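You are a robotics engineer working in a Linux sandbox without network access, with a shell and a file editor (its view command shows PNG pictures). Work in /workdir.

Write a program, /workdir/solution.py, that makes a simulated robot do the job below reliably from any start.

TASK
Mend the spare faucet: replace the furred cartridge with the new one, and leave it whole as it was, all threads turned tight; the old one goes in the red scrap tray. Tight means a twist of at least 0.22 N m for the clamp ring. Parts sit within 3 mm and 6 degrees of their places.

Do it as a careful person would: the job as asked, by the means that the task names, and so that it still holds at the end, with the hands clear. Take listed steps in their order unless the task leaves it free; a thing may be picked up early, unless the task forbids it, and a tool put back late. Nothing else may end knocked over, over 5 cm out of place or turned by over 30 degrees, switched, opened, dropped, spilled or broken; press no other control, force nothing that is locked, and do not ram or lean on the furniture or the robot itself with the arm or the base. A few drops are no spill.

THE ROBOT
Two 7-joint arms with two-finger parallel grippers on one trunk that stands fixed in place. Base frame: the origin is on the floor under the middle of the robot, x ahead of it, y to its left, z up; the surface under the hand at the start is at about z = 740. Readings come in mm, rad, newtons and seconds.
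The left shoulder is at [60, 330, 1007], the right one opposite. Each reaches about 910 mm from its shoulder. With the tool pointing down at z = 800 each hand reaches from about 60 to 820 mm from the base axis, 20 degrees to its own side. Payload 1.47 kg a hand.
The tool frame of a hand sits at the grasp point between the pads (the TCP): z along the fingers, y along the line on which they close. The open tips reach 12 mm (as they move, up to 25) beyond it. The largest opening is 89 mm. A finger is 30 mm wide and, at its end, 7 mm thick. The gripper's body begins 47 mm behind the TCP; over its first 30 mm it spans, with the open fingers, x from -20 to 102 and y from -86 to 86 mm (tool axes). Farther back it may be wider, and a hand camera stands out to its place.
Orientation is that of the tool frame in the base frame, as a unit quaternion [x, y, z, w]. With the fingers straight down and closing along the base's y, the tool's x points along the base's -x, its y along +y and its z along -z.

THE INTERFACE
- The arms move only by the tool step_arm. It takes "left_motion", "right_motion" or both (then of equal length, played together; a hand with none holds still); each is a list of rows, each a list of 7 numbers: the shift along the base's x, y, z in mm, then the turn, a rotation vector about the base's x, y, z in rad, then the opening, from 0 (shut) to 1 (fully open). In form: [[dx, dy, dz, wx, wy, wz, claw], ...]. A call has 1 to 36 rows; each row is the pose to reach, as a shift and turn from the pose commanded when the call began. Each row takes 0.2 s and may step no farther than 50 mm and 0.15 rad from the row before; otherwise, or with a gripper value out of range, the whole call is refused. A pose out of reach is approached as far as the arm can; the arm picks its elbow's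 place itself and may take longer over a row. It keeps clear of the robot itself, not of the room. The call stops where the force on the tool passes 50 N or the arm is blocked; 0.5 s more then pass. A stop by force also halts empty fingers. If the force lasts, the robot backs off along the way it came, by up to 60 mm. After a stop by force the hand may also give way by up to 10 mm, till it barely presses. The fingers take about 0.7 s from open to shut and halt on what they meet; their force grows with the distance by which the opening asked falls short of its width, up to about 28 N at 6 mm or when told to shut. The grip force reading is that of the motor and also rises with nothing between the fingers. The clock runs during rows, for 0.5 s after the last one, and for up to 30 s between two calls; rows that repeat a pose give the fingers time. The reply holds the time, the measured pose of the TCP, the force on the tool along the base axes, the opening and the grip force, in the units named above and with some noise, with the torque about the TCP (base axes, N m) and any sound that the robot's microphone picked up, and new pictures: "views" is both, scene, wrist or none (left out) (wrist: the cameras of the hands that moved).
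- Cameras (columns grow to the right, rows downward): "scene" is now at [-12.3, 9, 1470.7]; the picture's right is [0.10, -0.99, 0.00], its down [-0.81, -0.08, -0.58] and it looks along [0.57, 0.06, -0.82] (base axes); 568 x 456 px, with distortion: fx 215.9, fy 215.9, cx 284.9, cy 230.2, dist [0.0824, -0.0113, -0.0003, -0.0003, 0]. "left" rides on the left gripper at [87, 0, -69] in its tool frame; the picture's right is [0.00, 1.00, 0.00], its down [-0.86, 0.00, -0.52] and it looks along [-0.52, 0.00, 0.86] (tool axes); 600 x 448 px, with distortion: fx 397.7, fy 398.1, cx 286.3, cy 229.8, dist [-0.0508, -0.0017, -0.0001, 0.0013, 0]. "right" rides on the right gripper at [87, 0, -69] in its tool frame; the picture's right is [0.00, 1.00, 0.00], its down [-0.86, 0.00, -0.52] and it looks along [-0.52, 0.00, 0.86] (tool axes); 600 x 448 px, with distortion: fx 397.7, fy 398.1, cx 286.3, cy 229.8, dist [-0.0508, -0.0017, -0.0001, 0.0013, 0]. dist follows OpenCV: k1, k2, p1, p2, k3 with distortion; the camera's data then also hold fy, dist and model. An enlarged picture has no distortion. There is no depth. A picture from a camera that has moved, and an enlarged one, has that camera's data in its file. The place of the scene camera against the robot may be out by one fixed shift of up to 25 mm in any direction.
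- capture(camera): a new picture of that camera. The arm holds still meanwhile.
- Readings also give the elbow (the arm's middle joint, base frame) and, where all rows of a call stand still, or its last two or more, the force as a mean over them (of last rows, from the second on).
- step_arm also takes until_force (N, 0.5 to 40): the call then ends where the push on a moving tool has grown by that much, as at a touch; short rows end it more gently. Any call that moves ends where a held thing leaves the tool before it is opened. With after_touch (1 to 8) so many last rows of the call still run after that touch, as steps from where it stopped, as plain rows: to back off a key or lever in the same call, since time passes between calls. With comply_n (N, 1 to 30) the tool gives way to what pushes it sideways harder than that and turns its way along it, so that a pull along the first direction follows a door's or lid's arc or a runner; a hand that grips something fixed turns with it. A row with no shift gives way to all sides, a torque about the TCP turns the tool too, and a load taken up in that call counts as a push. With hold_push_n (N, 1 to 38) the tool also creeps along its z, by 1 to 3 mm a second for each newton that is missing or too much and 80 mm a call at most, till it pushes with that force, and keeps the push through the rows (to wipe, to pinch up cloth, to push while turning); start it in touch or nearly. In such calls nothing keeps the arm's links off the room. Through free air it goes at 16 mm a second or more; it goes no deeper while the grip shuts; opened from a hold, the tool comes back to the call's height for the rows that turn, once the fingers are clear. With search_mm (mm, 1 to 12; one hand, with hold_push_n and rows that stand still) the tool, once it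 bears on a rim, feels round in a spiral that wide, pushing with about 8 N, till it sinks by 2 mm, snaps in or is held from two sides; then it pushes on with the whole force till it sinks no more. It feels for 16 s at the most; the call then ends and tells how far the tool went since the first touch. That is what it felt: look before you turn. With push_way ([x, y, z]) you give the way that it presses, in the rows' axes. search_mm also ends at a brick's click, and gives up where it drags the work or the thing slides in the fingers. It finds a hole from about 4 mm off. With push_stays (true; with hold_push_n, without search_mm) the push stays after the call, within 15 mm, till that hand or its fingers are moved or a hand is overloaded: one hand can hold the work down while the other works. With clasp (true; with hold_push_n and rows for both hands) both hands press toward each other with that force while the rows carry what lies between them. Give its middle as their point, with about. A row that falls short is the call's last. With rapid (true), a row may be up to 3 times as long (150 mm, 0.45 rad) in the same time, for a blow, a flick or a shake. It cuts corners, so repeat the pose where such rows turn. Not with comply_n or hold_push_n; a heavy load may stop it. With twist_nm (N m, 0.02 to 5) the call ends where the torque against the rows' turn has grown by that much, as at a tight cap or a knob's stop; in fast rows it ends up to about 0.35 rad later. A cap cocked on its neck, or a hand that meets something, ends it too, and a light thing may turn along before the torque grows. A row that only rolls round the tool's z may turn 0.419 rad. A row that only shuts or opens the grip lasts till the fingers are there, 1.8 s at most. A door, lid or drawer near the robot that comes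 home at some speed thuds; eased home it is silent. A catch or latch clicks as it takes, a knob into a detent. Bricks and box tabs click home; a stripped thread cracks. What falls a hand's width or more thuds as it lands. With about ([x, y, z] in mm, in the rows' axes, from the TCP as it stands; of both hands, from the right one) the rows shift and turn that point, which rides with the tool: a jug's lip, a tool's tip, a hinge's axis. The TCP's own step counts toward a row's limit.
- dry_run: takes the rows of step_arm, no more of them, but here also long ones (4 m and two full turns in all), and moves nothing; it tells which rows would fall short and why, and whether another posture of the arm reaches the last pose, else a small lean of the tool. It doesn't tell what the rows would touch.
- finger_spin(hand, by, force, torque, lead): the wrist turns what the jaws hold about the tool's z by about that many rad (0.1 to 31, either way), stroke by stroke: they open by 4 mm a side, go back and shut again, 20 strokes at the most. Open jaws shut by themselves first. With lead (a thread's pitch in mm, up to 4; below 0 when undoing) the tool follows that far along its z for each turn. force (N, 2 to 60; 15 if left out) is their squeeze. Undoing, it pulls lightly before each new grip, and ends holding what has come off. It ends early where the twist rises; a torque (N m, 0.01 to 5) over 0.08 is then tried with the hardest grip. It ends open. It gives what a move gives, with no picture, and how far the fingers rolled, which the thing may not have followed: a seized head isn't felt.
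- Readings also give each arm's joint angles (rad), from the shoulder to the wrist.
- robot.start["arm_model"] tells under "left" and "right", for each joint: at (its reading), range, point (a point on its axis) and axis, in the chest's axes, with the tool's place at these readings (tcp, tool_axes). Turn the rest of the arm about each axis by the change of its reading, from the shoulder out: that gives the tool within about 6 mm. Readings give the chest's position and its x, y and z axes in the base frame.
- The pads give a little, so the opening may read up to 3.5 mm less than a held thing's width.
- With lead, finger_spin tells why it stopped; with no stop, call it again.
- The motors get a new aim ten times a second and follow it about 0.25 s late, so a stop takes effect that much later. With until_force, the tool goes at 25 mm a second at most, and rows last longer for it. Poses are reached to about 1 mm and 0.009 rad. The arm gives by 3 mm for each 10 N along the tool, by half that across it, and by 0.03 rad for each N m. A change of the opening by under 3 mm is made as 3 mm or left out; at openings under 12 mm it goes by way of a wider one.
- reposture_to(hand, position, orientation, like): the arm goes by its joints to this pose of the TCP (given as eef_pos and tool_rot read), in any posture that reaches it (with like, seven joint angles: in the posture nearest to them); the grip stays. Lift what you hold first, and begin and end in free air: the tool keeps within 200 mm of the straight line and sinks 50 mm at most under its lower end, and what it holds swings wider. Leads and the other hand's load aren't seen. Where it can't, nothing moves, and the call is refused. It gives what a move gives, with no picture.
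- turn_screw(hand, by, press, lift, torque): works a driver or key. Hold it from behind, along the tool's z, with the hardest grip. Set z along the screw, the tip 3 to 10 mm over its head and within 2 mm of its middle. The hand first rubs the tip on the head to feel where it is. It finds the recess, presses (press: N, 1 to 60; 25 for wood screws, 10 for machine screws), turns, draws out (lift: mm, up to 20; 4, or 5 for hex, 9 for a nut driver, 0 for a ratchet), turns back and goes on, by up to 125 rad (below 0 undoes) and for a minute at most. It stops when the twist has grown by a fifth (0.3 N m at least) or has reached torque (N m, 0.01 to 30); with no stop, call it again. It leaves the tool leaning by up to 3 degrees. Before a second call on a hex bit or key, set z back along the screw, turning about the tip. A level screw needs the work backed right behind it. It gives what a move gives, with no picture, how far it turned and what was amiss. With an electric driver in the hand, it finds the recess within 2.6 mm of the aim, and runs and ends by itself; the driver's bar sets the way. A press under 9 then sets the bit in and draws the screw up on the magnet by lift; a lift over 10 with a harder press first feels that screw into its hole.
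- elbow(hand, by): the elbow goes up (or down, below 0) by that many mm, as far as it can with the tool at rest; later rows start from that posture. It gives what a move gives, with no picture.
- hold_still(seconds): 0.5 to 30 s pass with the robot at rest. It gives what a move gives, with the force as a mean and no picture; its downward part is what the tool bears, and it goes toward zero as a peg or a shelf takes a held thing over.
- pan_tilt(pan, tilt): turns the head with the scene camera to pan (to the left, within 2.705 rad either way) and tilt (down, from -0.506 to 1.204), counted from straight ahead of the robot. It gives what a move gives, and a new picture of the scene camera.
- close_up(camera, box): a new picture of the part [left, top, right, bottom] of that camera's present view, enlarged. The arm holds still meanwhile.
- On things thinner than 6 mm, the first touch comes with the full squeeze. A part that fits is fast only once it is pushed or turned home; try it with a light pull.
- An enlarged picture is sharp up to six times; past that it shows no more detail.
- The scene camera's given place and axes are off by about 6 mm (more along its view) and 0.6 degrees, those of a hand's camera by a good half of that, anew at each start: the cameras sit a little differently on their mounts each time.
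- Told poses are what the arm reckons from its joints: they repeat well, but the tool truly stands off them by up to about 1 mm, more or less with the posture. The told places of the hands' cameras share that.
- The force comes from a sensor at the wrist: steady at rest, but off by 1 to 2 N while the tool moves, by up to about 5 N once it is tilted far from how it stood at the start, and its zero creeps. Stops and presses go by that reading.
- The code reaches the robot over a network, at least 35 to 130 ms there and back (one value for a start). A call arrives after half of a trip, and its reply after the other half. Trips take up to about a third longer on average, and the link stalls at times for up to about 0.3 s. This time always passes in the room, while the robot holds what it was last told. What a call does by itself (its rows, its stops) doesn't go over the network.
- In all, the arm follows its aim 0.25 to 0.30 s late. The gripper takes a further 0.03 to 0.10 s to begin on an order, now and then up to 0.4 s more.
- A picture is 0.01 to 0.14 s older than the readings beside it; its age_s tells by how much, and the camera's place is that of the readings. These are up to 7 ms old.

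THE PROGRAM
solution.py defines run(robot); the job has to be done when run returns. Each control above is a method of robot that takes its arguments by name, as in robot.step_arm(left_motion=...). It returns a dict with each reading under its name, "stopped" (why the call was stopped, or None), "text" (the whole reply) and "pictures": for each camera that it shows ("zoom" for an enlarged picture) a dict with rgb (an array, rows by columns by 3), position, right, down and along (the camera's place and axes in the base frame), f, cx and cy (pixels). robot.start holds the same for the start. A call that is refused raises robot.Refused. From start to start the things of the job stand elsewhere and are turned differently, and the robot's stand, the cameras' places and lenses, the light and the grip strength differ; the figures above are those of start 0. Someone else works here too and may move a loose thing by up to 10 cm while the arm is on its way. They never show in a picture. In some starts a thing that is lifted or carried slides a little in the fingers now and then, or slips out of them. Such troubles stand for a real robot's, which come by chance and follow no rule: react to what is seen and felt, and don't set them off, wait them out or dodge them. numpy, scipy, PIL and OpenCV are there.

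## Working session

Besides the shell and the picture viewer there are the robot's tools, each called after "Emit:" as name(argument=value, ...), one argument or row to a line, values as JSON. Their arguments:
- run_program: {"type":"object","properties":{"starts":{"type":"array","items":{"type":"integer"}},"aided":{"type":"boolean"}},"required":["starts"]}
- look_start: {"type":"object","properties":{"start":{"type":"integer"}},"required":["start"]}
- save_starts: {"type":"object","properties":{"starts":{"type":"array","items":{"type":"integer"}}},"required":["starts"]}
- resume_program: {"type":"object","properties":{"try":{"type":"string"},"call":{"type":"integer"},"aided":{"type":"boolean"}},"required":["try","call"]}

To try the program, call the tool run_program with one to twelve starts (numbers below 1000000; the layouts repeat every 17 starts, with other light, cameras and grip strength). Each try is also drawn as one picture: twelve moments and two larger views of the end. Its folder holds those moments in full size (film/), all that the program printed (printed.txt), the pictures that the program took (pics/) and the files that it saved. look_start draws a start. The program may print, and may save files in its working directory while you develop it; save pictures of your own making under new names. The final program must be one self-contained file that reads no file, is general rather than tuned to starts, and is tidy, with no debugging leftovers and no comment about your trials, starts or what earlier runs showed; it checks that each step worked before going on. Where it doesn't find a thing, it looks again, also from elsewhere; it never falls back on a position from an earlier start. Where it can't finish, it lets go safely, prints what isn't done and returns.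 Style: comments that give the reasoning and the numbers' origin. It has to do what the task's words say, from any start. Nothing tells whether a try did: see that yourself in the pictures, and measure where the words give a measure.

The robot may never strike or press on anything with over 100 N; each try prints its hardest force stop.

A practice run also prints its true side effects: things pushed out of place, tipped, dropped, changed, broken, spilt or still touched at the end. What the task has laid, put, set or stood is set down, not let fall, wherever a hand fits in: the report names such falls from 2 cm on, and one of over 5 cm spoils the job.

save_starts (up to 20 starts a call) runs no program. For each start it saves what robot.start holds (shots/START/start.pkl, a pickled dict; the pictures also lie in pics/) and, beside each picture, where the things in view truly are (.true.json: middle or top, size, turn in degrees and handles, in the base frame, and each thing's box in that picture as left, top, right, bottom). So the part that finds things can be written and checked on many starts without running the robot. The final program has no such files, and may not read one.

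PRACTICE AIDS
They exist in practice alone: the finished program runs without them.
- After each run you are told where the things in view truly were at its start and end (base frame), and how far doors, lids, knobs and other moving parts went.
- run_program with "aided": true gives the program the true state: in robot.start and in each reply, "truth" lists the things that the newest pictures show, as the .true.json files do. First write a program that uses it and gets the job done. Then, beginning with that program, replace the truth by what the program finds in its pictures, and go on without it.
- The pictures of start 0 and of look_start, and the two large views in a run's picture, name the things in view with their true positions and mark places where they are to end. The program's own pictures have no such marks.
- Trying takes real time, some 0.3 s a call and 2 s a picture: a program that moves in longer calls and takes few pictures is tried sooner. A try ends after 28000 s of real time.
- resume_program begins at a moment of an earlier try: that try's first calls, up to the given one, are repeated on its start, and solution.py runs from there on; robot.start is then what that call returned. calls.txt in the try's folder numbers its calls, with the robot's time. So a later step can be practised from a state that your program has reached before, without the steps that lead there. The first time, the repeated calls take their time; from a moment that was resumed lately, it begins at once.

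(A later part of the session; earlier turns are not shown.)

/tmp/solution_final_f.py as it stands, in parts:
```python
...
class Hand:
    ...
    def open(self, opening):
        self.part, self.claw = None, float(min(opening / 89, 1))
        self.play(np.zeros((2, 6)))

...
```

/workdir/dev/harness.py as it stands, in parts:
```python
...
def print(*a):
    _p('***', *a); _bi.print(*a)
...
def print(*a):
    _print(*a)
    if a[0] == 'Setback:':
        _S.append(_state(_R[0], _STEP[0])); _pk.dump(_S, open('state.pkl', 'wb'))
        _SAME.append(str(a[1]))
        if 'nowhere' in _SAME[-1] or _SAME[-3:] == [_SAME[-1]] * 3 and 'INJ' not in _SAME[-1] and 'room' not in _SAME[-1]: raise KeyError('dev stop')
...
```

Emit:
run_program(
  starts=[96301,96302,96303,96304,96305,96306,96307,96308,96309,96310,96311,96312],
)

```text
start 96301: the program ran to its end; ended at 618 s after 335 calls; force stops 0; side effects: none; picture: runs/064_start96301/film.png
truly, at the start (base frame, mm): spare faucet middle [677.0, -117.0, 790.0], turned -89.0 degrees; new cartridge middle [567.0, -293.0, 783.0], turned -87.0 degrees; dome cover middle [677.0, -82.0, 844.0], turned -89.0 degrees; faucet lever middle [677.0, -115.0, 878.0], turned -89.0 degrees; scrap tray top [682.0, 264.0, 744.0], turned -90.0 degrees; white parts tray middle [579.0, -333.0, 747.0], turned -87.0 degrees
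truly, at the end (base frame, mm): spare faucet middle [677.0, -117.0, 790.0], turned -88.0 degrees; new cartridge middle [676.0, -82.0, 845.0], turned -87.0 degrees; dome cover middle [676.0, -82.0, 844.0], turned -90.0 degrees; faucet lever middle [676.0, -115.0, 878.0], turned -89.0 degrees; furred cartridge middle [682.0, 263.0, 783.0], turned -90.0 degrees; scrap tray top [682.0, 264.0, 744.0], turned -90.0 degrees; white parts tray middle [579.0, -333.0, 747.0], turned -87.0 degrees

start 96302: the program ran to its end; ended at 647 s after 350 calls; force stops 0; side effects: none; picture: runs/064_start96302/film.png
truly, at the start (base frame, mm): spare faucet middle [605.0, -43.0, 790.0], turned -89.0 degrees; new cartridge middle [617.0, -303.0, 783.0], turned -81.0 degrees; dome cover middle [605.0, -8.0, 844.0], turned -89.0 degrees; faucet lever middle [605.0, -41.0, 878.0], turned -89.0 degrees; scrap tray top [572.0, 290.0, 744.0], turned -88.0 degrees; red scrap tray middle [572.0, 290.0, 755.0], turned -88.0 degrees
truly, at the end (base frame, mm): spare faucet middle [605.0, -43.0, 790.0], turned -89.0 degrees; new cartridge middle [604.0, -8.0, 845.0], turned -80.0 degrees; dome cover middle [605.0, -8.0, 844.0], turned -105.0 degrees; faucet lever middle [605.0, -41.0, 878.0], turned -90.0 degrees; furred cartridge middle [572.0, 287.0, 783.0], turned -90.0 degrees; scrap tray top [572.0, 290.0, 744.0], turned -88.0 degrees
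Setback: the fingers met something on the way to the dome cover

start 96303: the program ran to its end; ended at 596 s after 341 calls; force stops 0; side effects: none; picture: runs/064_start96303/film.png
truly, at the start (base frame, mm): spare faucet middle [506.0, -87.0, 790.0], turned -89.0 degrees; new cartridge middle [514.0, -325.0, 783.0], turned -72.0 degrees; dome cover middle [505.0, -52.0, 844.0], turned -89.0 degrees; faucet lever middle [506.0, -85.0, 878.0], turned -89.0 degrees; scrap tray top [453.0, 263.0, 744.0], turned -82.0 degrees; red scrap tray middle [453.0, 263.0, 755.0], turned -82.0 degrees; white parts tray middle [536.0, -360.0, 747.0], turned -72.0 degrees
truly, at the end (base frame, mm): spare faucet middle [506.0, -87.0, 790.0], turned -89.0 degrees; dome cover middle [505.0, -52.0, 844.0], turned -90.0 degrees; faucet lever middle [505.0, -85.0, 878.0], turned -90.0 degrees; furred cartridge middle [453.0, 265.0, 783.0], turned -81.0 degrees; scrap tray top [453.0, 263.0, 744.0], turned -82.0 degrees; white parts tray middle [536.0, -360.0, 747.0], turned -72.0 degrees; red scrap tray middle [453.0, 263.0, 755.0], turned -82.0 degrees

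start 96304: the program ran to its end; ended at 607 s after 338 calls; force stops 0; side effects: none; picture: runs/064_start96304/film.png
truly, at the start (base frame, mm): spare faucet middle [453.0, -99.0, 790.0], turned -104.0 degrees; new cartridge middle [395.0, -355.0, 783.0], turned -84.0 degrees; dome cover middle [461.0, -65.0, 844.0], turned -104.0 degrees; faucet lever middle [453.0, -97.0, 878.0], turned -104.0 degrees; scrap tray top [489.0, 258.0, 744.0], turned -106.0 degrees; red scrap tray middle [489.0, 258.0, 755.0], turned -106.0 degrees; white parts tray middle [409.0, -394.0, 747.0], turned -84.0 degrees; faucet leaflet middle [764.0, -18.0, 873.0], turned -105.0 degrees
truly, at the end (base frame, mm): spare faucet middle [453.0, -99.0, 790.0], turned -104.0 degrees; dome cover middle [461.0, -65.0, 844.0], turned -104.0 degrees; faucet lever middle [454.0, -97.0, 878.0], turned -103.0 degrees; furred cartridge middle [488.0, 260.0, 783.0], turned -103.0 degrees; scrap tray top [489.0, 258.0, 744.0], turned -106.0 degrees; white parts tray middle [409.0, -394.0, 747.0], turned -84.0 degrees; red scrap tray middle [489.0, 258.0, 755.0], turned -106.0 degrees

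start 96305: the program ran to its end; ended at 778 s after 412 calls; force stops 0; side effects: none; picture: runs/064_start96305/film.png
truly, at the start (base frame, mm): spare faucet middle [504.0, -70.0, 790.0], turned -104.0 degrees; new cartridge middle [416.0, -246.0, 783.0], turned -85.0 degrees; dome cover middle [513.0, -36.0, 844.0], turned -104.0 degrees; faucet lever middle [504.0, -68.0, 878.0], turned -104.0 degrees; scrap tray top [521.0, 313.0, 744.0], turned -81.0 degrees; red scrap tray middle [521.0, 313.0, 755.0], turned -81.0 degrees; white parts tray middle [429.0, -285.0, 747.0], turned -85.0 degrees; faucet leaflet middle [777.0, 7.0, 873.0], turned -81.0 degrees
truly, at the end (base frame, mm): spare faucet middle [504.0, -70.0, 790.0], turned -104.0 degrees; dome cover middle [513.0, -36.0, 844.0], turned -106.0 degrees; faucet lever middle [503.0, -67.0, 878.0], turned -107.0 degrees; furred cartridge middle [520.0, 312.0, 783.0], turned -73.0 degrees; scrap tray top [521.0, 313.0, 744.0], turned -81.0 degrees; white parts tray middle [429.0, -285.0, 747.0], turned -85.0 degrees; red scrap tray middle [521.0, 313.0, 755.0], turned -81.0 degrees
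Setback: the furred cartridge slipped out of the fingers
Setback: the fingers met something on the way to the clamp ring
Setback: the lever slipped out of the fingers

start 96306: the program ran to its end; ended at 617 s after 334 calls; force stops 0; side effects: none; picture: runs/064_start96306/film.png
truly, at the start (base frame, mm): spare faucet middle [538.0, -4.0, 790.0], turned -65.0 degrees; new cartridge middle [538.0, -235.0, 783.0], turned -128.0 degrees; dome cover middle [523.0, 27.0, 844.0], turned -65.0 degrees; faucet lever middle [537.0, -3.0, 878.0], turned -65.0 degrees; scrap tray top [524.0, 364.0, 744.0], turned -83.0 degrees; red scrap tray middle [524.0, 364.0, 755.0], turned -83.0 degrees
truly, at the end (base frame, mm): spare faucet middle [538.0, -4.0, 790.0], turned -65.0 degrees; dome cover middle [523.0, 27.0, 844.0], turned -66.0 degrees; faucet lever middle [537.0, -3.0, 878.0], turned -66.0 degrees; furred cartridge middle [523.0, 367.0, 783.0], turned -65.0 degrees; scrap tray top [524.0, 364.0, 744.0], turned -83.0 degrees; red scrap tray middle [524.0, 364.0, 755.0], turned -83.0 degrees; white parts tray middle [521.0, -273.0, 747.0], turned -128.0 degrees

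start 96307: the program ran to its end; ended at 666 s after 392 calls; force stops 0; side effects: cartridge new on the floor; picture: runs/064_start96307/film.png
truly, at the start (base frame, mm): spare faucet middle [630.0, -94.0, 790.0], turned -91.0 degrees; new cartridge middle [593.0, -342.0, 783.0], turned -105.0 degrees; dome cover middle [631.0, -59.0, 844.0], turned -91.0 degrees; faucet lever middle [630.0, -92.0, 878.0], turned -91.0 degrees; scrap tray top [681.0, 249.0, 744.0], turned -90.0 degrees; white parts tray middle [592.0, -383.0, 747.0], turned -105.0 degrees
truly, at the end (base frame, mm): spare faucet middle [630.0, -94.0, 790.0], turned -91.0 degrees; new cartridge middle [434.0, 58.0, 772.0], turned 73.0 degrees; clamp ring middle [730.0, -280.0, 748.0], turned -144.0 degrees; dome cover middle [570.0, -530.0, 755.0], turned -96.0 degrees; faucet lever middle [539.0, 112.0, 754.0], turned -92.0 degrees; furred cartridge middle [681.0, 248.0, 783.0], turned -101.0 degrees; scrap tray top [683.0, 255.0, 744.0], turned -92.0 degrees; white parts tray middle [592.0, -393.0, 747.0], turned -105.0 degrees; red scrap tray middle [683.0, 255.0, 755.0], turned -92.0 degrees
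Setback: the new cartridge slipped out of the fingers
Setback: the right arm falls short
Setback: the right arm falls short
Setback: the right arm falls short
Setback: the right arm falls short
Setback: the right arm falls short
Setback: the right arm falls short
Setback: the right arm falls short
Setback: the right arm falls short
Setback: the right arm falls short
Setback: the right arm falls short
Setback: the right arm falls short
Setback: the right arm falls short
Setback: the right arm falls short
Setback: the right arm falls short
Setback: the right arm falls short
Not done: fit the new cartridge; fit the clamp ring; fit the dome cover; fit the lever; see that the furred cartridge is still in the tray; take the hands away

start 96308: the program ran to its end; ended at 642 s after 357 calls; force stops 0; side effects: none; picture: runs/064_start96308/film.png
truly, at the start (base frame, mm): spare faucet middle [584.0, -50.0, 790.0], turned -81.0 degrees; new cartridge middle [574.0, -242.0, 783.0], turned -76.0 degrees; dome cover middle [578.0, -15.0, 844.0], turned -81.0 degrees; faucet lever middle [583.0, -48.0, 878.0], turned -81.0 degrees; scrap tray top [573.0, 315.0, 744.0], turned -83.0 degrees; white parts tray middle [593.0, -279.0, 747.0], turned -76.0 degrees; red scrap tray middle [573.0, 315.0, 755.0], turned -83.0 degrees
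truly, at the end (base frame, mm): spare faucet middle [584.0, -50.0, 790.0], turned -81.0 degrees; new cartridge middle [579.0, -15.0, 845.0], turned -77.0 degrees; dome cover middle [578.0, -15.0, 844.0], turned -80.0 degrees; faucet lever middle [584.0, -48.0, 878.0], turned -81.0 degrees; furred cartridge middle [572.0, 314.0, 783.0], turned -80.0 degrees; scrap tray top [573.0, 315.0, 744.0], turned -83.0 degrees; red scrap tray middle [573.0, 315.0, 755.0], turned -83.0 degrees

start 96309: the program ran to its end; ended at 598 s after 333 calls; force stops 0; side effects: none; picture: runs/064_start96309/film.png
truly, at the start (base frame, mm): spare faucet middle [609.0, -63.0, 790.0], turned -83.0 degrees; new cartridge middle [542.0, -270.0, 783.0], turned -98.0 degrees; dome cover middle [604.0, -28.0, 844.0], turned -83.0 degrees; faucet lever middle [608.0, -61.0, 878.0], turned -83.0 degrees; scrap tray top [583.0, 308.0, 744.0], turned -89.0 degrees; white parts tray middle [546.0, -311.0, 747.0], turned -98.0 degrees
truly, at the end (base frame, mm): spare faucet middle [608.0, -62.0, 790.0], turned -83.0 degrees; new cartridge middle [603.0, -27.0, 845.0], turned -98.0 degrees; dome cover middle [604.0, -28.0, 844.0], turned -82.0 degrees; faucet lever middle [608.0, -61.0, 878.0], turned -84.0 degrees; furred cartridge middle [583.0, 306.0, 783.0], turned -82.0 degrees; scrap tray top [583.0, 308.0, 744.0], turned -89.0 degrees; white parts tray middle [546.0, -311.0, 747.0], turned -98.0 degrees

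start 96310: the program ran to its end; ended at 582 s after 336 calls; force stops 0; side effects: none; picture: runs/064_start96310/film.png
truly, at the start (base frame, mm): spare faucet middle [552.0, -102.0, 790.0], turned -93.0 degrees; new cartridge middle [493.0, -356.0, 783.0], turned -78.0 degrees; dome cover middle [554.0, -67.0, 844.0], turned -93.0 degrees; faucet lever middle [553.0, -100.0, 878.0], turned -93.0 degrees; scrap tray top [506.0, 246.0, 744.0], turned -89.0 degrees; white parts tray middle [511.0, -394.0, 747.0], turned -78.0 degrees
truly, at the end (base frame, mm): spare faucet middle [552.0, -102.0, 790.0], turned -93.0 degrees; new cartridge middle [554.0, -67.0, 845.0], turned -78.0 degrees; dome cover middle [554.0, -67.0, 844.0], turned -94.0 degrees; faucet lever middle [553.0, -100.0, 878.0], turned -92.0 degrees; furred cartridge middle [505.0, 245.0, 783.0], turned -93.0 degrees; scrap tray top [506.0, 246.0, 744.0], turned -89.0 degrees; white parts tray middle [511.0, -394.0, 747.0], turned -78.0 degrees; red scrap tray middle [506.0, 246.0, 755.0], turned -89.0 degrees

start 96311: the program ran to its end; ended at 625 s after 331 calls; force stops 0; side effects: none; picture: runs/064_start96311/film.png
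truly, at the start (base frame, mm): spare faucet middle [637.0, -112.0, 790.0], turned -94.0 degrees; new cartridge middle [676.0, -338.0, 783.0], turned -90.0 degrees; dome cover middle [639.0, -77.0, 844.0], turned -94.0 degrees; faucet lever middle [637.0, -110.0, 878.0], turned -94.0 degrees; scrap tray top [682.0, 249.0, 744.0], turned -100.0 degrees
truly, at the end (base frame, mm): spare faucet middle [637.0, -112.0, 790.0], turned -94.0 degrees; new cartridge middle [640.0, -77.0, 845.0], turned -90.0 degrees; dome cover middle [639.0, -77.0, 844.0], turned -95.0 degrees; faucet lever middle [636.0, -110.0, 878.0], turned -95.0 degrees; furred cartridge middle [682.0, 249.0, 783.0], turned -94.0 degrees; scrap tray top [682.0, 249.0, 744.0], turned -100.0 degrees

start 96312: the program ran to its end; ended at 648 s after 352 calls; force stops 0; side effects: none; picture: runs/064_start96312/film.png
truly, at the start (base frame, mm): spare faucet middle [479.0, -39.0, 790.0], turned -95.0 degrees; new cartridge middle [475.0, -272.0, 783.0], turned -101.0 degrees; dome cover middle [482.0, -4.0, 844.0], turned -95.0 degrees; faucet lever middle [479.0, -37.0, 878.0], turned -95.0 degrees; scrap tray top [533.0, 299.0, 744.0], turned -95.0 degrees
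truly, at the end (base frame, mm): spare faucet middle [479.0, -39.0, 790.0], turned -95.0 degrees; new cartridge middle [483.0, -4.0, 845.0], turned -101.0 degrees; dome cover middle [482.0, -4.0, 844.0], turned -63.0 degrees; faucet lever middle [479.0, -37.0, 878.0], turned -96.0 degrees; furred cartridge middle [532.0, 300.0, 783.0], turned -96.0 degrees; scrap tray top [533.0, 299.0, 744.0], turned -95.0 degrees; white parts tray middle [477.0, -313.0, 747.0], turned -101.0 degrees; red scrap tray middle [533.0, 299.0, 755.0], turned -95.0 degrees
Setback: the fingers met something on the way to the dome cover
```

View /workdir/runs/064_start96307/film.png

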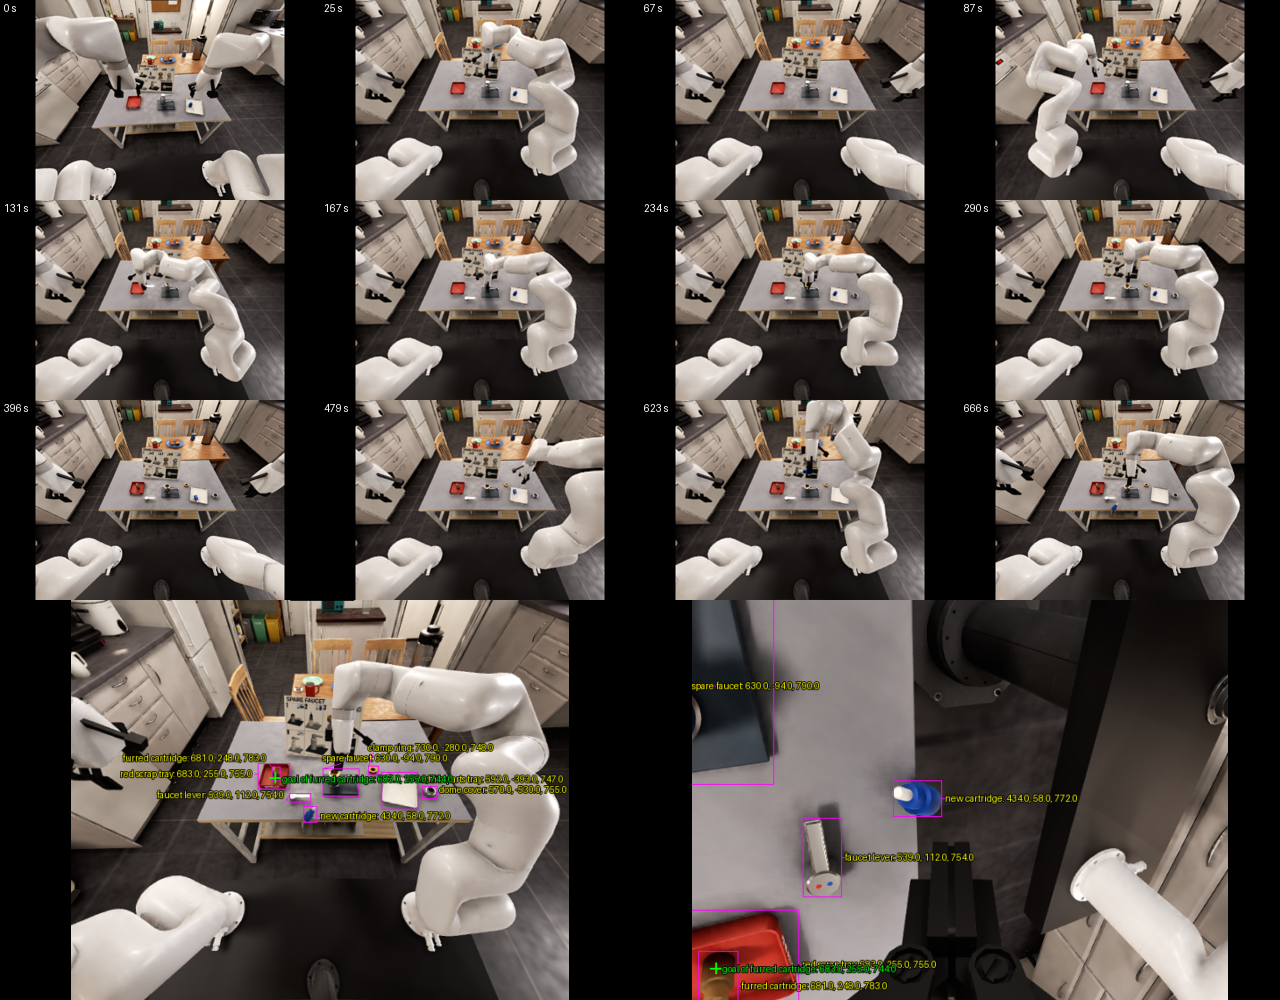

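```bash
cd /workdir && ls runs/064_start96307 runs/064_start96307/film; sed -n '215,330p' runs/064_start96307/calls.txt | cut -c1-230
```

```text
runs/064_start96307:
calls.txt
film
film.png
pics
printed.txt
solution.py

runs/064_start96307/film:
00_0s.png
01_25s.png
02_67s.png
03_87s.png
04_131s.png
05_167s.png
06_234s.png
07_290s.png
08_396s.png
09_479s.png
10_623s.png
11_666s.png
215 407.1 s step_arm
216 407.2 s close_up
217 408.7 s step_arm
218 410.9 s step_arm
219 411.0 s close_up
220 420.4 s step_arm
221 421.8 s step_arm
222 421.9 s close_up
223 426.4 s close_up
224 432.3 s step_arm
225 433.6 s step_arm
226 435.2 s step_arm
227 435.3 s close_up
228 441.0 s step_arm
229 442.2 s step_arm
230 442.3 s close_up
231 444.9 s step_arm
232 449.6 s step_arm
233 450.9 s step_arm
234 452.3 s reposture_to
235 453.4 s pan_tilt
236 459.6 s step_arm
237 459.7 s close_up
238 464.0 s close_up
239 470.0 s step_arm
240 470.1 s close_up
241 474.9 s close_up
242 478.7 s step_arm
243 481.2 s step_arm
244 481.3 s close_up
245 485.7 s step_arm
246 486.5 s step_arm
247 488.0 s step_arm
248 491.4 s step_arm
249 493.1 s step_arm
250 495.0 s step_arm
251 495.8 s step_arm
252 497.1 s step_arm
253 498.1 s step_arm
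254 498.2 s close_up
255 501.1 s step_arm
256 505.1 s step_arm
257 506.3 s step_arm
258 507.4 s step_arm
259 508.2 s step_arm
260 509.1 s step_arm
261 510.2 s step_arm
262 511.0 s step_arm
263 511.9 s step_arm
264 514.5 s hold_still
265 515.4 s step_arm
266 516.2 s step_arm
267 517.3 s step_arm
268 518.6 s step_arm
269 519.6 s step_arm
270 520.7 s step_arm
271 521.5 s step_arm
272 522.6 s step_arm
273 525.2 s hold_still
274 526.3 s step_arm
275 527.3 s step_arm
276 528.1 s step_arm
277 529.0 s step_arm
278 529.9 s step_arm
279 530.7 s step_arm
280 531.6 s step_arm
281 532.5 s step_arm
282 535.1 s hold_still
283 536.0 s step_arm
284 536.8 s step_arm
285 537.7 s step_arm
286 538.7 s step_arm
287 539.5 s step_arm
288 540.4 s step_arm
289 541.2 s step_arm
290 542.1 s step_arm
291 544.7 s hold_still
292 545.8 s step_arm
293 546.7 s step_arm
294 547.5 s step_arm
295 548.6 s step_arm
296 549.5 s step_arm
297 550.3 s step_arm
298 551.2 s step_arm
299 552.2 s step_arm
300 554.8 s hold_still
301 555.6 s step_arm
302 557.4 s step_arm
303 558.3 s step_arm
304 559.2 s step_arm
305 560.0 s step_arm
306 560.9 s step_arm
307 561.8 s step_arm
308 562.6 s step_arm
309 565.2 s hold_still
310 566.1 s step_arm
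311 567.0 s step_arm
312 567.8 s step_arm
313 568.7 s step_arm
314 569.8 s step_arm
315 570.6 s step_arm
316 571.5 s step_arm
317 572.4 s step_arm
318 573.2 s step_arm
319 574.1 s step_arm
320 575.0 s step_arm
321 575.8 s step_arm
322 576.7 s step_arm
323 577.5 s step_arm
324 578.4 s step_arm
325 579.2 s step_arm
326 581.9 s hold_still
327 582.7 s step_arm
328 583.6 s step_arm
329 584.4 s step_arm
330 585.3 s step_arm
```

```bash
cd /workdir && cat src/e_hand.py
```

```text
# ------------------------------------------------------------------------------------------ things

ON_FOOT, ON_TOP, ON_SIDE = AXES, turn(np.pi * X), turn(np.pi / 2 * Y)
# On its side, the lever's arm slopes down from the 19 mm hub to its 9 mm half width in 85 mm: by 7 degrees.
LEVER_RESTS = (ON_FOOT, ON_TOP) + tuple(turn(7 * DEG * Y) @ turn(side * np.pi / 2 * X) for side in (-1, 1))
RED, BRASS, BLUE = 2, 16, 112  # hues, of 180


@dataclass(eq=False)
class Thing:
    name: str
    shape: Shape
    hue: int = None          # None for grey things and chrome
    rests: tuple = (ON_FOOT,)  # the ways in which it can lie on a table
    pose: Pose = None        # where it was last seen, if it should still be there
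    spot: np.ndarray = None  # where to begin a search for it

    @property
    def focus(self):
        """The middle, in its own frame, and the radius of what a close look has to show."""
        return self.shape.middle, self.shape.radius + 12

    def resting(self, R, spot):
        """Its pose with these axes, its middle over a spot and its lowest point on it."""
        return Pose(spot - (*(R @ self.shape.middle)[:2], (self.shape.cloud @ R[2]).min()), R)

    def turned(self, pose, pitch):
        """A pose in all the ways that it can face, with its far end going round in steps of about a pitch."""
        if self.shape.round and abs(pose.R[2, 2]) > 0.99:
            return [pose]
        return [pose.moved(spin=angle * Z, about=self.shape.middle)
                for angle in spread(0, 2 * np.pi, 1.3 * pitch / self.shape.radius)[1:]]

    def headings(self, hand):
        """Two to look along, as from one side it may be hidden or melt into its ground."""
        return [hand.usual, -hand.usual]

    def lookalikes(self, pose):
        """Other poses that may be taken for this one."""
        return []

    def has_colour(self, view, pose):
        # Over half of a coloured thing's picture has its hue; chrome mirrors a little of the colours round it.
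        share = view.share_of(self.hue, self.shape, pose)
        return share < 0.3 if self.hue is None else share > 0.25

    def is_in(self, view, sighting):
        """Chance scatters the weight by 0.4; eight times that allows for the many poses that are compared."""
        return sighting.weight > 3.2 and self.has_colour(view, sighting.pose)


class Faucet(Thing):
    """The body with those parts that are known to be home."""

    def build(self, parts):
        self.parts, self.shape = list(parts), BODY
        for part in parts:
            self.shape = self.shape.topped(part.shape, part.seat)
            part.pose = None

    @property
    def focus(self):
        return (self.shape.cloud[:, 2].max() - 20) * Z, 55

    def has_colour(self, view, pose):
        return True

    def seats(self, part):
        """Whether a part is down on its seat, be it fastened or not."""
        off = self.pose.moved(part.seat * Z).inverse @ part.pose
        return apart(off.p, (0, 0)) < 5 and abs(off.p[2]) < part.proud + 3 and off.tilt < 10 * DEG


@dataclass(eq=False)
class Part(Thing):
    taker: str = "right"  # the hand that brings it to where it is to end
    width: float = 0     # between the fingers, in the grasp by which it is mounted
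    tips: float = 2      # height of the finger tips over its foot in that grasp
    handles: list = ()   # where else it can be held; the first of them leaves room for that grasp
    seat: float = 0      # height of its foot over the faucet's, when it is home
    proud: float = 0     # how far over that it comes to rest before it is fastened
    pitch: float = 0     # of its thread, if it has one
    press: float = None  # the opening at which the finger tips press it home, if it snaps on

    def grasp(self, heading=0.0):
        """The tool's pose in the part's frame for the grasp by which it is mounted."""
        return Pose((self.tips + tip_reach(self.width)) * Z, facing(heading))

    def aim(self, R):
        """The best heading for taking it, if it matters: the camera has to be out of the way of what follows."""
        if self.shape.round:
            return bearing(R[:, 2]) if abs(R[2, 2]) < 0.75 else None
        return bearing(R[:, 0] if R[2, 2] > 0.75 else -R[:, 0])

    def headings(self, hand):
        if self.shape.round or abs(self.pose.R[2, 2]) > 0.75:
            return super().headings(hand)
        # On its side, the lever shows best face on, or as nearly so as the wrist can turn.
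        ways, easiest = [facing(bearing(side * self.pose.R[:, 2])) for side in (-1, 1)], hand.easiest(facing(0))
        return [np.clip(hand.wound(R), easiest - 2.6, easiest + 2.6) for R in ways]

    def lookalikes(self, pose):
        """The lever's hub looks much the same whichever way the arm points; its slope is set by how it rests."""
        swivelled = [] if self.shape.round else [pose @ Pose(R=turn(angle * Z)) for angle in spread(12, 348, 3) * DEG]
        return [other for other in swivelled if abs(other.R[2, 0] - pose.R[2, 0]) < 0.1]

    def levelled(self, R):
        """These axes tipped into the nearest way of resting."""
        ups = [rest[2] for rest in self.rests]
        if self.shape.round:
            ups = [np.hypot(*up[:2]) * level(bearing(R[2])) + up[2] * Z for up in ups]
        return turn(swing(R @ max(ups, key=lambda up: up @ R[2]), Z)) @ R

    def tipped(self, pose, most, step):
        """A pose with those that lean from it by up to so many degrees."""
        leans = spread(-most, most, step)
        return [pose.moved(spin=spin * DEG, about=self.shape.middle)
                for spin in grid(leans, leans, [0]) if np.linalg.norm(spin) <= 1.15 * most]

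    def grasps(self, usual):
        """Tool poses that take it as it lies, each with the width between the fingers and a cost."""
        cloud, aim = self.pose(self.shape.cloud), self.aim(self.pose.R)
        # The tips go well past a handle, which leaves some hold if the part slides; the fingers are 71 mm long.
        deepest = max(cloud[:, 2].min() + 1, cloud[:, 2].max() - 65)
        points = [((x, y, max(z - 12, deepest)), 200 if k else 100)
                  for k, (x, y, z) in enumerate(self.pose(self.handles))]
        if self.pose.R[2, 2] > 0.75:
            points.append((self.pose(self.tips * Z), 0))
        for (point, cost), off in product(points, spread(-180, 180, 15 if aim is None else 90)[1:] * DEG):
            upright = Pose(point, facing(off + (usual if aim is None else aim)))
            x, y, z = upright.inverse(cloud).T
            between = y[(np.abs(x) < 15) & (z < 0)]
            width, crosswise = np.ptp(between), aim is not None and abs(np.sin(off)) > 0.5
            for lean in spread(-36, 36, 18) * DEG if width < 89 - 10 else ():
                # A leaning finger dips a corner, 15 mm from its middle.
                tips = upright @ Pose((0, between.min() + width / 2, -15 * abs(np.sin(lean))), turn(lean * Y))
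                awkward = 150 * crosswise + 15 * abs(off) + 220 * abs(lean)
                yield tips @ Pose(-tip_reach(width) * Z), width, cost + awkward


# ------------------------------------------------------------------------------------------- hands

POSTURE = [0.0, -0.65, -0.3, 2.2, -0.2, 1.55, -1.8]  # of an arm at home, with the elbow up


class Link:
    """The robot, with its latest readings."""

    def __init__(self, robot):
        self.robot, self.now = robot, robot.start
        self.snapped = False

    def __call__(self, control, **arguments):
        try:
            reply = getattr(self.robot, control)(**arguments)
        except self.robot.Refused as refusal:
            raise Setback(f"the robot refused: {refusal}") from refusal
        if "left_eef_pos" in reply:
            self.now = reply
        self.snapped |= any(line.startswith("heard") and "snap" in line for line in reply["text"].splitlines())
        return reply


class Hand:
    def __init__(self, link, side):
        self.link, self.side = link, side
        self.sign = 1 if side == "left" else -1
        self.shoulder = np.add(link.now["chest position"], link.now["arm_model"][side]["point"][0])
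        self.usual = self.sign * np.pi / 2  # a heading with the wrist well within its range
        self.home = Pose(self.shoulder + (270, self.sign * 150, 75), facing(self.usual))  # out of the head's view
        self.claw, self.spare = 1.0, 0  # the opening asked for, and by how much there is room to open from a grip
        self.part, self.held = None, None  # what it holds, and that part's pose in the tool frame
        self.lens = View(link.now["pictures"][side])
        self.mount = self.pose.inverse @ self.lens.camera
        self.correction = Pose()
        self.doubt = 10.0  # mm by which the camera's told place may be out, until it is calibrated

    def reading(self, name):
        return self.link.now[f"{self.side}_{name}"]

    @property
    def pose(self):
        return Pose(self.reading("eef_pos"), Rotation.from_quat(self.reading("tool_rot")).as_matrix())

    @property
    def opening(self):
        return self.reading("gripper_width")

    @property
    def wrist(self):
        return self.reading("joint angles")[6]

    @property
    def heading(self):
        """Counted through whole turns: the last joint reads about -2.5 rad at heading 0."""
        rough = self.sign * (self.wrist + 2.5)
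        return rough + wrap(attitude(self.pose.R)[0] - rough)

    def easiest(self, R):
        """The heading with the last joint in the middle of its range; it is 1 rad more with the fingers level."""
        return self.sign * (2.5 + max(self.sign * -attitude(R)[1][0], 0) / (np.pi / 2))

    def wound(self, R):
        """The heading of these tool axes as the wrist would take it: within half a turn of the easiest."""
        return self.easiest(R) + wrap(attitude(R)[0] - self.easiest(R))

    def strain(self, R):
        return abs(self.wound(R) - self.easiest(R))

    def overreach(self, point, fingers=-Z):
        """How far out of reach a point is. The wrist is 247 behind the TCP and 76 aside; the arm is 648 long."""
        arm = point - 247 * fingers - self.shoulder
        return apart(arm, (0, 0)) - 76 - np.sqrt(np.maximum(635 ** 2 - arm[..., 2] ** 2, 0))

    def reaches(self, pose):
        """The last joint's range is 3.05 rad either way; the rest of it is left for the arm's own posture."""
        return self.overreach(pose.p, pose.R[:, 2]) < 0 and self.strain(pose.R) < 2.65

    def drawn_in(self, pose):
        """A pose, moved toward the shoulder at its height if it is out of reach."""
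        return pose.moved(-max(self.overreach(pose.p, pose.R[:, 2]), 0) * level(bearing(pose.p - self.shoulder)))

    def cloud(self, *openings):
        """Points of the hand in the tool frame, with the fingers at each of these openings."""
        return np.vstack([finger_cloud(round(opening))[::3] for opening in openings] + [PALM])

    def path(self, goal, step):
        """Poses on the straight way to the goal, as far as in reach, with the wrist going round the way it can."""
        start = self.pose
        first, first_tip, last, tip = self.heading, attitude(start.R)[1], self.wound(goal.R), attitude(goal.R)[1]
        angle = abs(last - first) + np.linalg.norm(tip - first_tip)
        count = int(max(np.linalg.norm(goal.p - start.p) / step, angle / 0.14)) + 1  # a row may turn by 0.15
        return [self.drawn_in(Pose(start.p + s * (goal.p - start.p),
                                   turn(first_tip + s * (tip - first_tip)) @ facing(first + s * (last - first))))
                for s in np.arange(1, count + 1) / count]

    def play(self, steps, **options):
        """Runs rows of shift and turn. Tells whether one of the options' stops ended them."""
        rows = [[*map(float, step), self.claw] for step in steps]
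        stopped = self.link("step_arm", **{self.side + "_motion": rows}, **options)["stopped"] or ""
        if self.part and ("left the tool" in stopped or self.opening < 2):
            part, self.part = self.part, None
            part.spot = (self.pose @ self.held)(part.shape.middle)
            raise Setback(f"the {part.name} slipped out of the fingers")
        if stopped and not options:
            raise Setback(f"the {self.side} hand was stopped: {stopped}")
        return bool(stopped)

    def move(self, goal, step=40, **options):
        """Goes straight to a pose, in rows of so many mm. Tells whether one of the options' stops ended it."""
        for _ in range(8):
            start, poses = self.pose, self.path(goal, step)
            count = 20 if abs(self.wound(goal.R) - self.heading) > 1.5 else 36  # under half a turn a call
            if self.play([np.r_[pose.p - start.p, Rotation.from_matrix(pose.R @ start.R.T).as_rotvec()]
                          for pose in poses[:count]], **options):
                return True
            # Rows count from the pose last asked for, which lies deeper after pressing: what is left is made up for.
            if len(poses) <= count and np.linalg.norm(self.pose.p - poses[-1].p) < 3:
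                return False
        raise Setback(f"the {self.side} arm falls short")

    def feel(self, goal):
        """Goes to a pose until something is touched. A stop takes 0.25 s, which at 10 mm/s adds about 8 N."""
        return self.move(goal, 2, until_force=3.5)

    def back_off(self):
        self.move(self.pose @ Pose(-60 * Z), 5, until_force=20)

    def straighten(self):
        """Rows leave the elbow free to drift, so it is brought back before a joint runs out of its range."""
        if abs(self.reading("joint angles")[2] - POSTURE[2]) > 0.35:
            self.link("reposture_to", hand=self.side, position=self.reading("eef_pos"),
                      orientation=self.reading("tool_rot"), like=POSTURE)

    def spin(self, angle, rise=0.0, step=0.4, **options):
        """Rolls about the upright, anticlockwise from above."""
        count = int(abs(angle) / step) + 1
        return self.play([(0, 0, rise * s, 0, 0, angle * s) for s in np.arange(1, count + 1) / count], **options)

    def open(self, opening):
        self.part, self.claw = None, float(min(opening / 89, 1))
        self.play(np.zeros((2, 6)))

    def grip(self, width):
        self.claw = 0.0
        self.play(np.zeros((3, 6)))
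        if not max(width - 6, 2) < self.opening < width + 3:  # the pads give by up to 3.5 mm
            raise Setback(f"the fingers shut to {self.opening:.0f} mm instead of {width:.0f}")

    def look(self, point, radius):
        """An enlarged picture of a ball round this point."""
        self.lens.camera = self.pose @ self.mount
        half = max(radius * self.lens.scale(point), 38) * np.array([4 / 3, 1])  # sharp up to six times
        half = np.minimum(half, self.lens.size / 2)
        centre = self.lens.project(point).clip(half, self.lens.size - half)
        box = [int(round(edge)) for edge in (*(centre - half), *(centre + half))]
        return View(self.link("close_up", camera=self.side, box=box)["pictures"]["zoom"], self.correction)
```

```bash
cd /workdir && ls runs/064_start96307/pics | tail -30; cat dev/harness.py; cat dev/x8.py; python3 - <<'E'
from PIL import Image
ims=[Image.open(f'runs/064_start96307/film/{n}.png').convert('RGB') for n in ('08_396s','09_479s','10_623s','11_666s')]
w,h=ims[0].size
m=Image.new('RGB',(2*w,2*h))
for i,im in enumerate(ims): m.paste(im,((i%2)*w,(i//2)*h))
m.save('dev/m.png')
E
```

```text
234_zoom.json
234_zoom.png
248_scene.json
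248_scene.png
253_zoom.json
253_zoom.png
256_zoom.json
256_zoom.png
260_zoom.json
260_zoom.png
261_zoom.json
261_zoom.png
265_zoom.json
265_zoom.png
268_zoom.json
268_zoom.png
274_scene.json
274_scene.png
276_zoom.json
276_zoom.png
277_zoom.json
277_zoom.png
279_zoom.json
279_zoom.png
280_zoom.json
280_zoom.png
284_zoom.json
284_zoom.png
294_zoom.json
294_zoom.png


# ================================================================== development harness (not in the final file)
import pickle as _pk, time as _tm, traceback as _tb, builtins as _bi
np.set_printoptions(precision=1, suppress=True, linewidth=200)
_log = open('log.txt', 'w'); _T = {}; _D = []; _R = [None]
_N = {'lever': 'faucet lever', 'faucet': 'spare faucet'}
def _p(*a):
    t = _R[0].link.now['time'] if _R[0] else 0
    _log.write(f'[{t:.0f}] ' + ' '.join(str(x) for x in a) + '\n'); _log.flush()
def print(*a):
    _p('***', *a); _bi.print(*a)
_call = Link.__call__
def _lc(self, control, **k):
    r = _call(self, control, **k)
    for t in r.get('truth', []) or []: _T[t['name']] = t
    h = [l for l in r['text'].split('\n') if l.startswith('heard') or 'reach' in l or 'search' in l.lower()]
    if h: _p('   ', control, h)
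    if r.get('stopped') and 'until_force' not in k and 'twist_nm' not in k: _p('   STOP', r['stopped'][:150])
    return r
Link.__call__ = _lc
def _err(thing, pose):
    t = _T.get(_N.get(thing.name, thing.name))
    if not t or pose is None: return ''
    if 'centre' not in t: return f"err {pose(4 * Z) - t['top']} yaw {(pose.yaw / DEG - t['yaw'] + 90) % 180 - 90:.1f}"
    m = np.array([35, 0, 50.]) if thing.name == 'faucet' else thing.shape.middle
    s = f"err {pose(m) - t['centre']} tilt {pose.tilt / DEG:.1f}/{t['tilt']}"
    return s + ('' if thing.shape.round else f" yaw {wrap(pose.yaw - t['yaw'] * DEG) / DEG:.1f}")
_Q = []
_isin = Thing.is_in
def _ii(self, view, s):
    r = _isin(self, view, s); _Q.append(f'{s.quality:.2f}/{s.count}' + ('' if r else f'!c{view.share_of(self.hue, self.shape, s.pose):.2f}')); return r
Thing.is_in = _ii
def _wrap(cls, name, after):
    f = getattr(cls, name)
    def g(self, *a, **k):
        t0 = _tm.process_time(); n = len(_Q)
        r = f(self, *a, **k)
        _p(name, after(self, r, *a, **k), *_Q[n:], f'cpu {_tm.process_time() - t0:.1f}'); del _Q[n:]
        return r
    setattr(cls, name, g)
_wrap(Handler, 'confirm', lambda s, r, th, h: f'{th.name} {r} {th.pose.p if th.pose else ""} {_err(th, th.pose)} q {np.round(h.reading("joint angles")[:3], 1)}')
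_wrap(Handler, 'search', lambda s, r, th, h, sp, hd: f'{th.name} at {sp[:2]} {hd:.0f} {r} {_err(th, th.pose)}')
_wrap(Handler, 'measure', lambda s, r, h, onlooker=None: f'{h.part.name} {"ONLOOKER" if onlooker else ""} {r} tcp-in-part {h.held.inverse.p} lean {180 - h.held.tilt / DEG:.1f} {_err(h.part, h.pose @ h.held)}')
_wrap(Handler, 'grip', lambda s, r, h, p: f'{h.side} {p.name} at {h.pose.p} hd {h.heading / DEG:.0f} lean {180 - h.pose.tilt / DEG:.0f} w {h.opening} spare {h.spare}')
_wrap(Handler, 'set_down', lambda s, r, h, sp=None: f'{h.side} at {h.pose.p}')
_LT = [0]
_wrap(Handler, 'lift', lambda s, r, h, p: _LT.__setitem__(0, s.link.now['time']) or f'{p.name} {h.pose.p}')
_play0 = Hand.play
def _pl(self, steps, **o):
    p0, t0, part = self.pose.p, self.link.now['time'], self.part
    try: return _play0(self, steps, **o)
    except Setback as e:
        if 'slipped' in str(e): _p('SLIP', part.name, 'from', p0, 'to', self.pose.p, 'planned', np.array(steps)[-1][:3], f'call began {t0 - _LT[0]:.1f} s after lift, lasted {self.link.now["time"] - t0:.1f}', self.link.now.get('stopped'))
        raise
Hand.play = _pl
_wrap(Handler, 'hand_over', lambda s, r: f'{r}')
_wrap(Repair, 'touch_table', lambda s, r: f'{s.bench.level:.2f} at {s.right.pose.p} F {s.right.reading("ft_force")}')
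_wrap(Repair, 'calibrate_right', lambda s, r: f'{s.right.correction.p}')
_wrap(Repair, 'calibrate_left', lambda s, r: f'{s.left.correction.p}')
_wrap(Repair, 'unscrew', lambda s, r, p: f'{s.right.pose.p}')
_wrap(Repair, 'insert', lambda s, r, p: f'{p.name} off seat {s.faucet.pose.inverse(p.pose.p) - p.seat * Z}')
_wrap(Repair, 'tighten', lambda s, r, p: f'wrist {s.right.wrist}')
_wrap(Repair, 'press', lambda s, r, p: f'{p.name} {s.right.pose.p}')
def _insp(s, r, p):
    o = s.faucet.pose.moved(p.seat * Z).inverse @ p.pose
    return f'{p.name} off {o.p} tilt {o.tilt / DEG:.1f} yaw {o.yaw / DEG:.1f}'
_wrap(Repair, 'inspect', _insp)
_look = Handler.look
def _lk(self, hand, thing, point, radius):
    v = _look(self, hand, thing, point, radius)
    import sys
    _D.append(dict(tag=sys._getframe(1).f_code.co_name, name=thing.name, t=self.link.now['time'], side=hand.side, w=hand.opening,
                   tool=(hand.pose.p, hand.pose.R), corr=(hand.correction.p, hand.correction.R), depth=v.depth.astype(np.float16), point=point,
                   prior=(lambda p: p and (p.p, p.R))(hand.pose @ hand.held if thing is hand.part else thing.pose), truth=dict(_T),
                   faucet=self.faucet.pose and (self.faucet.pose.p, self.faucet.pose.R), parts=[p.name for p in self.faucet.parts],
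                   pic=dict(position=v.told.p, right=v.told.R[:, 0], down=v.told.R[:, 1], along=v.told.R[:, 2], f=v.f[0], fy=v.f[1], cx=v.centre[0], cy=v.centre[1],
                            rgb=cv2.imencode('.png', v.rgb)[1].tobytes())))
    return v
Handler.look = _lk
_init = Repair.__init__
def _ri(self, robot):
    _init(self, robot); _R[0] = self
Repair.__init__ = _ri
_run = run
def run(robot):
    try:
        (globals().get('experiment') or _run)(robot)
    except Exception:
        _p('EXC', _tb.format_exc()); _bi.print('EXC', _tb.format_exc()[-300:])
    _p('END cpu', _tm.process_time())
    _pk.dump(_D, open('data.pkl', 'wb'))


# ---- state at each setback, for resume_program
import os as _os
_S = []
def _pp(p): return p and (p.p, p.R)
def _state(j, step):
    return dict(t=j.link.now['time'], step=step, start=_T0[0], level=j.bench.level, shift=j.bench.shift, first=j.bench.first, free=j.bench.free, table=j.bench.table,
                parts=[p.name for p in j.faucet.parts], things={t.name: (_pp(t.pose), t.spot) for t in j.things}, setbacks=j.setbacks,
                hands={h.side: (_pp(h.correction), h.doubt, h.claw, h.spare, h.part and h.part.name, _pp(h.held)) for h in j.hands})
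_T0 = [None]; _STEP = [0]
_insist = Repair.insist
def _ins(self, step):
    if _T0[0] is None: _T0[0] = {k: v for k, v in self.link.robot.start.items() if k != 'truth'}
    r = _insist(self, step); _STEP[0] += 1
    return r
Repair.insist = _ins
_print = print
def print(*a):
    _print(*a)
    if a[0] == 'Setback:':
        _S.append(_state(_R[0], _STEP[0])); _pk.dump(_S, open('state.pkl', 'wb'))
        _SAME.append(str(a[1]))
        if 'nowhere' in _SAME[-1] or _SAME[-3:] == [_SAME[-1]] * 3 and 'INJ' not in _SAME[-1] and 'room' not in _SAME[-1]: raise KeyError('dev stop')
_SAME = []
def _restore(robot, run, t):
    s = min(_pk.load(open(f'/workdir/runs/{run}/state.pkl', 'rb')), key=lambda s: abs(s['t'] - t))
    class Fake: start = s['start']
    j = Repair(Fake); j.link.robot, j.link.now = robot, robot.start; _T0[0] = s['start']; _STEP[0] = s['step']
    N = {t.name: t for t in j.things}; P = lambda p: p and Pose(*p)
    j.faucet.build([N[n] for n in s['parts']])
    for n, (p, spot) in s['things'].items(): N[n].pose, N[n].spot = P(p), spot
    for h in j.hands:
        c, h.doubt, h.claw, h.spare, n, held = s['hands'][h.side]; h.correction, h.part, h.held = P(c), n and N[n], P(held)
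    b = j.bench; b.level, b.shift, b.first, b.free, b.table = (s[k] for k in ('level', 'shift', 'first', 'free', 'table'))
    return j, s
def _go_on(j, s, count=99):
    j.insist(j.regroup); _STEP[0] = s['step']
    for name, step in j.steps()[s['step']:s['step'] + count]:
        if not j.insist(step): return _p('FAILED', name)
_lookouts = Handler.lookouts
def _lo(self, thing):
    import itertools
    return itertools.islice(_lookouts(self, thing), 14)
Handler.lookouts = _lo
_wrap(Handler, 'drag', lambda s, r, h, p: f'{h.side} {p.name} hand {h.pose.p} hd {h.heading / DEG:.0f} z {h.pose.R[:, 2]} F {h.reading("ft_force")} part {p.pose.p}')
def experiment(robot):
    j, s = _restore(robot, '053_start81012', 0)
    j.faucet.build([j.new, j.ring, j.dome]); j.old.pose = None
    j.lever.spot = np.array([733., -240, 755]); s['step'] = 11
    _p([n for n, _ in j.steps()][11])
    _go_on(j, s, 1)
```

View /workdir/dev/m.png

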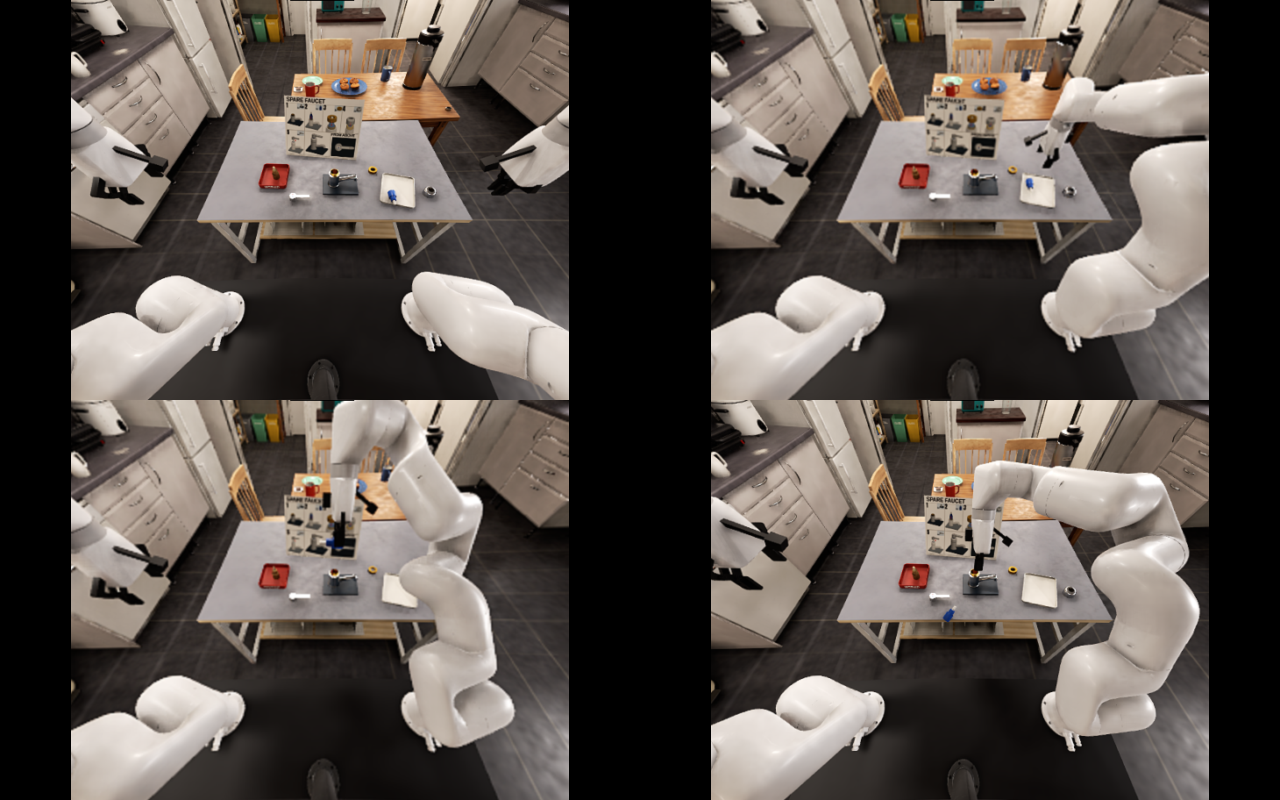

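```bash
cd /workdir && cat > solution.py <<'E'
def run(robot):
    s = robot.start
    print(s['text'])
    print({k: v for k, v in s.items() if k.startswith('right')})
    print(s.get('arm_model', {}).get('right'))
E
```

```text
(no output)
```

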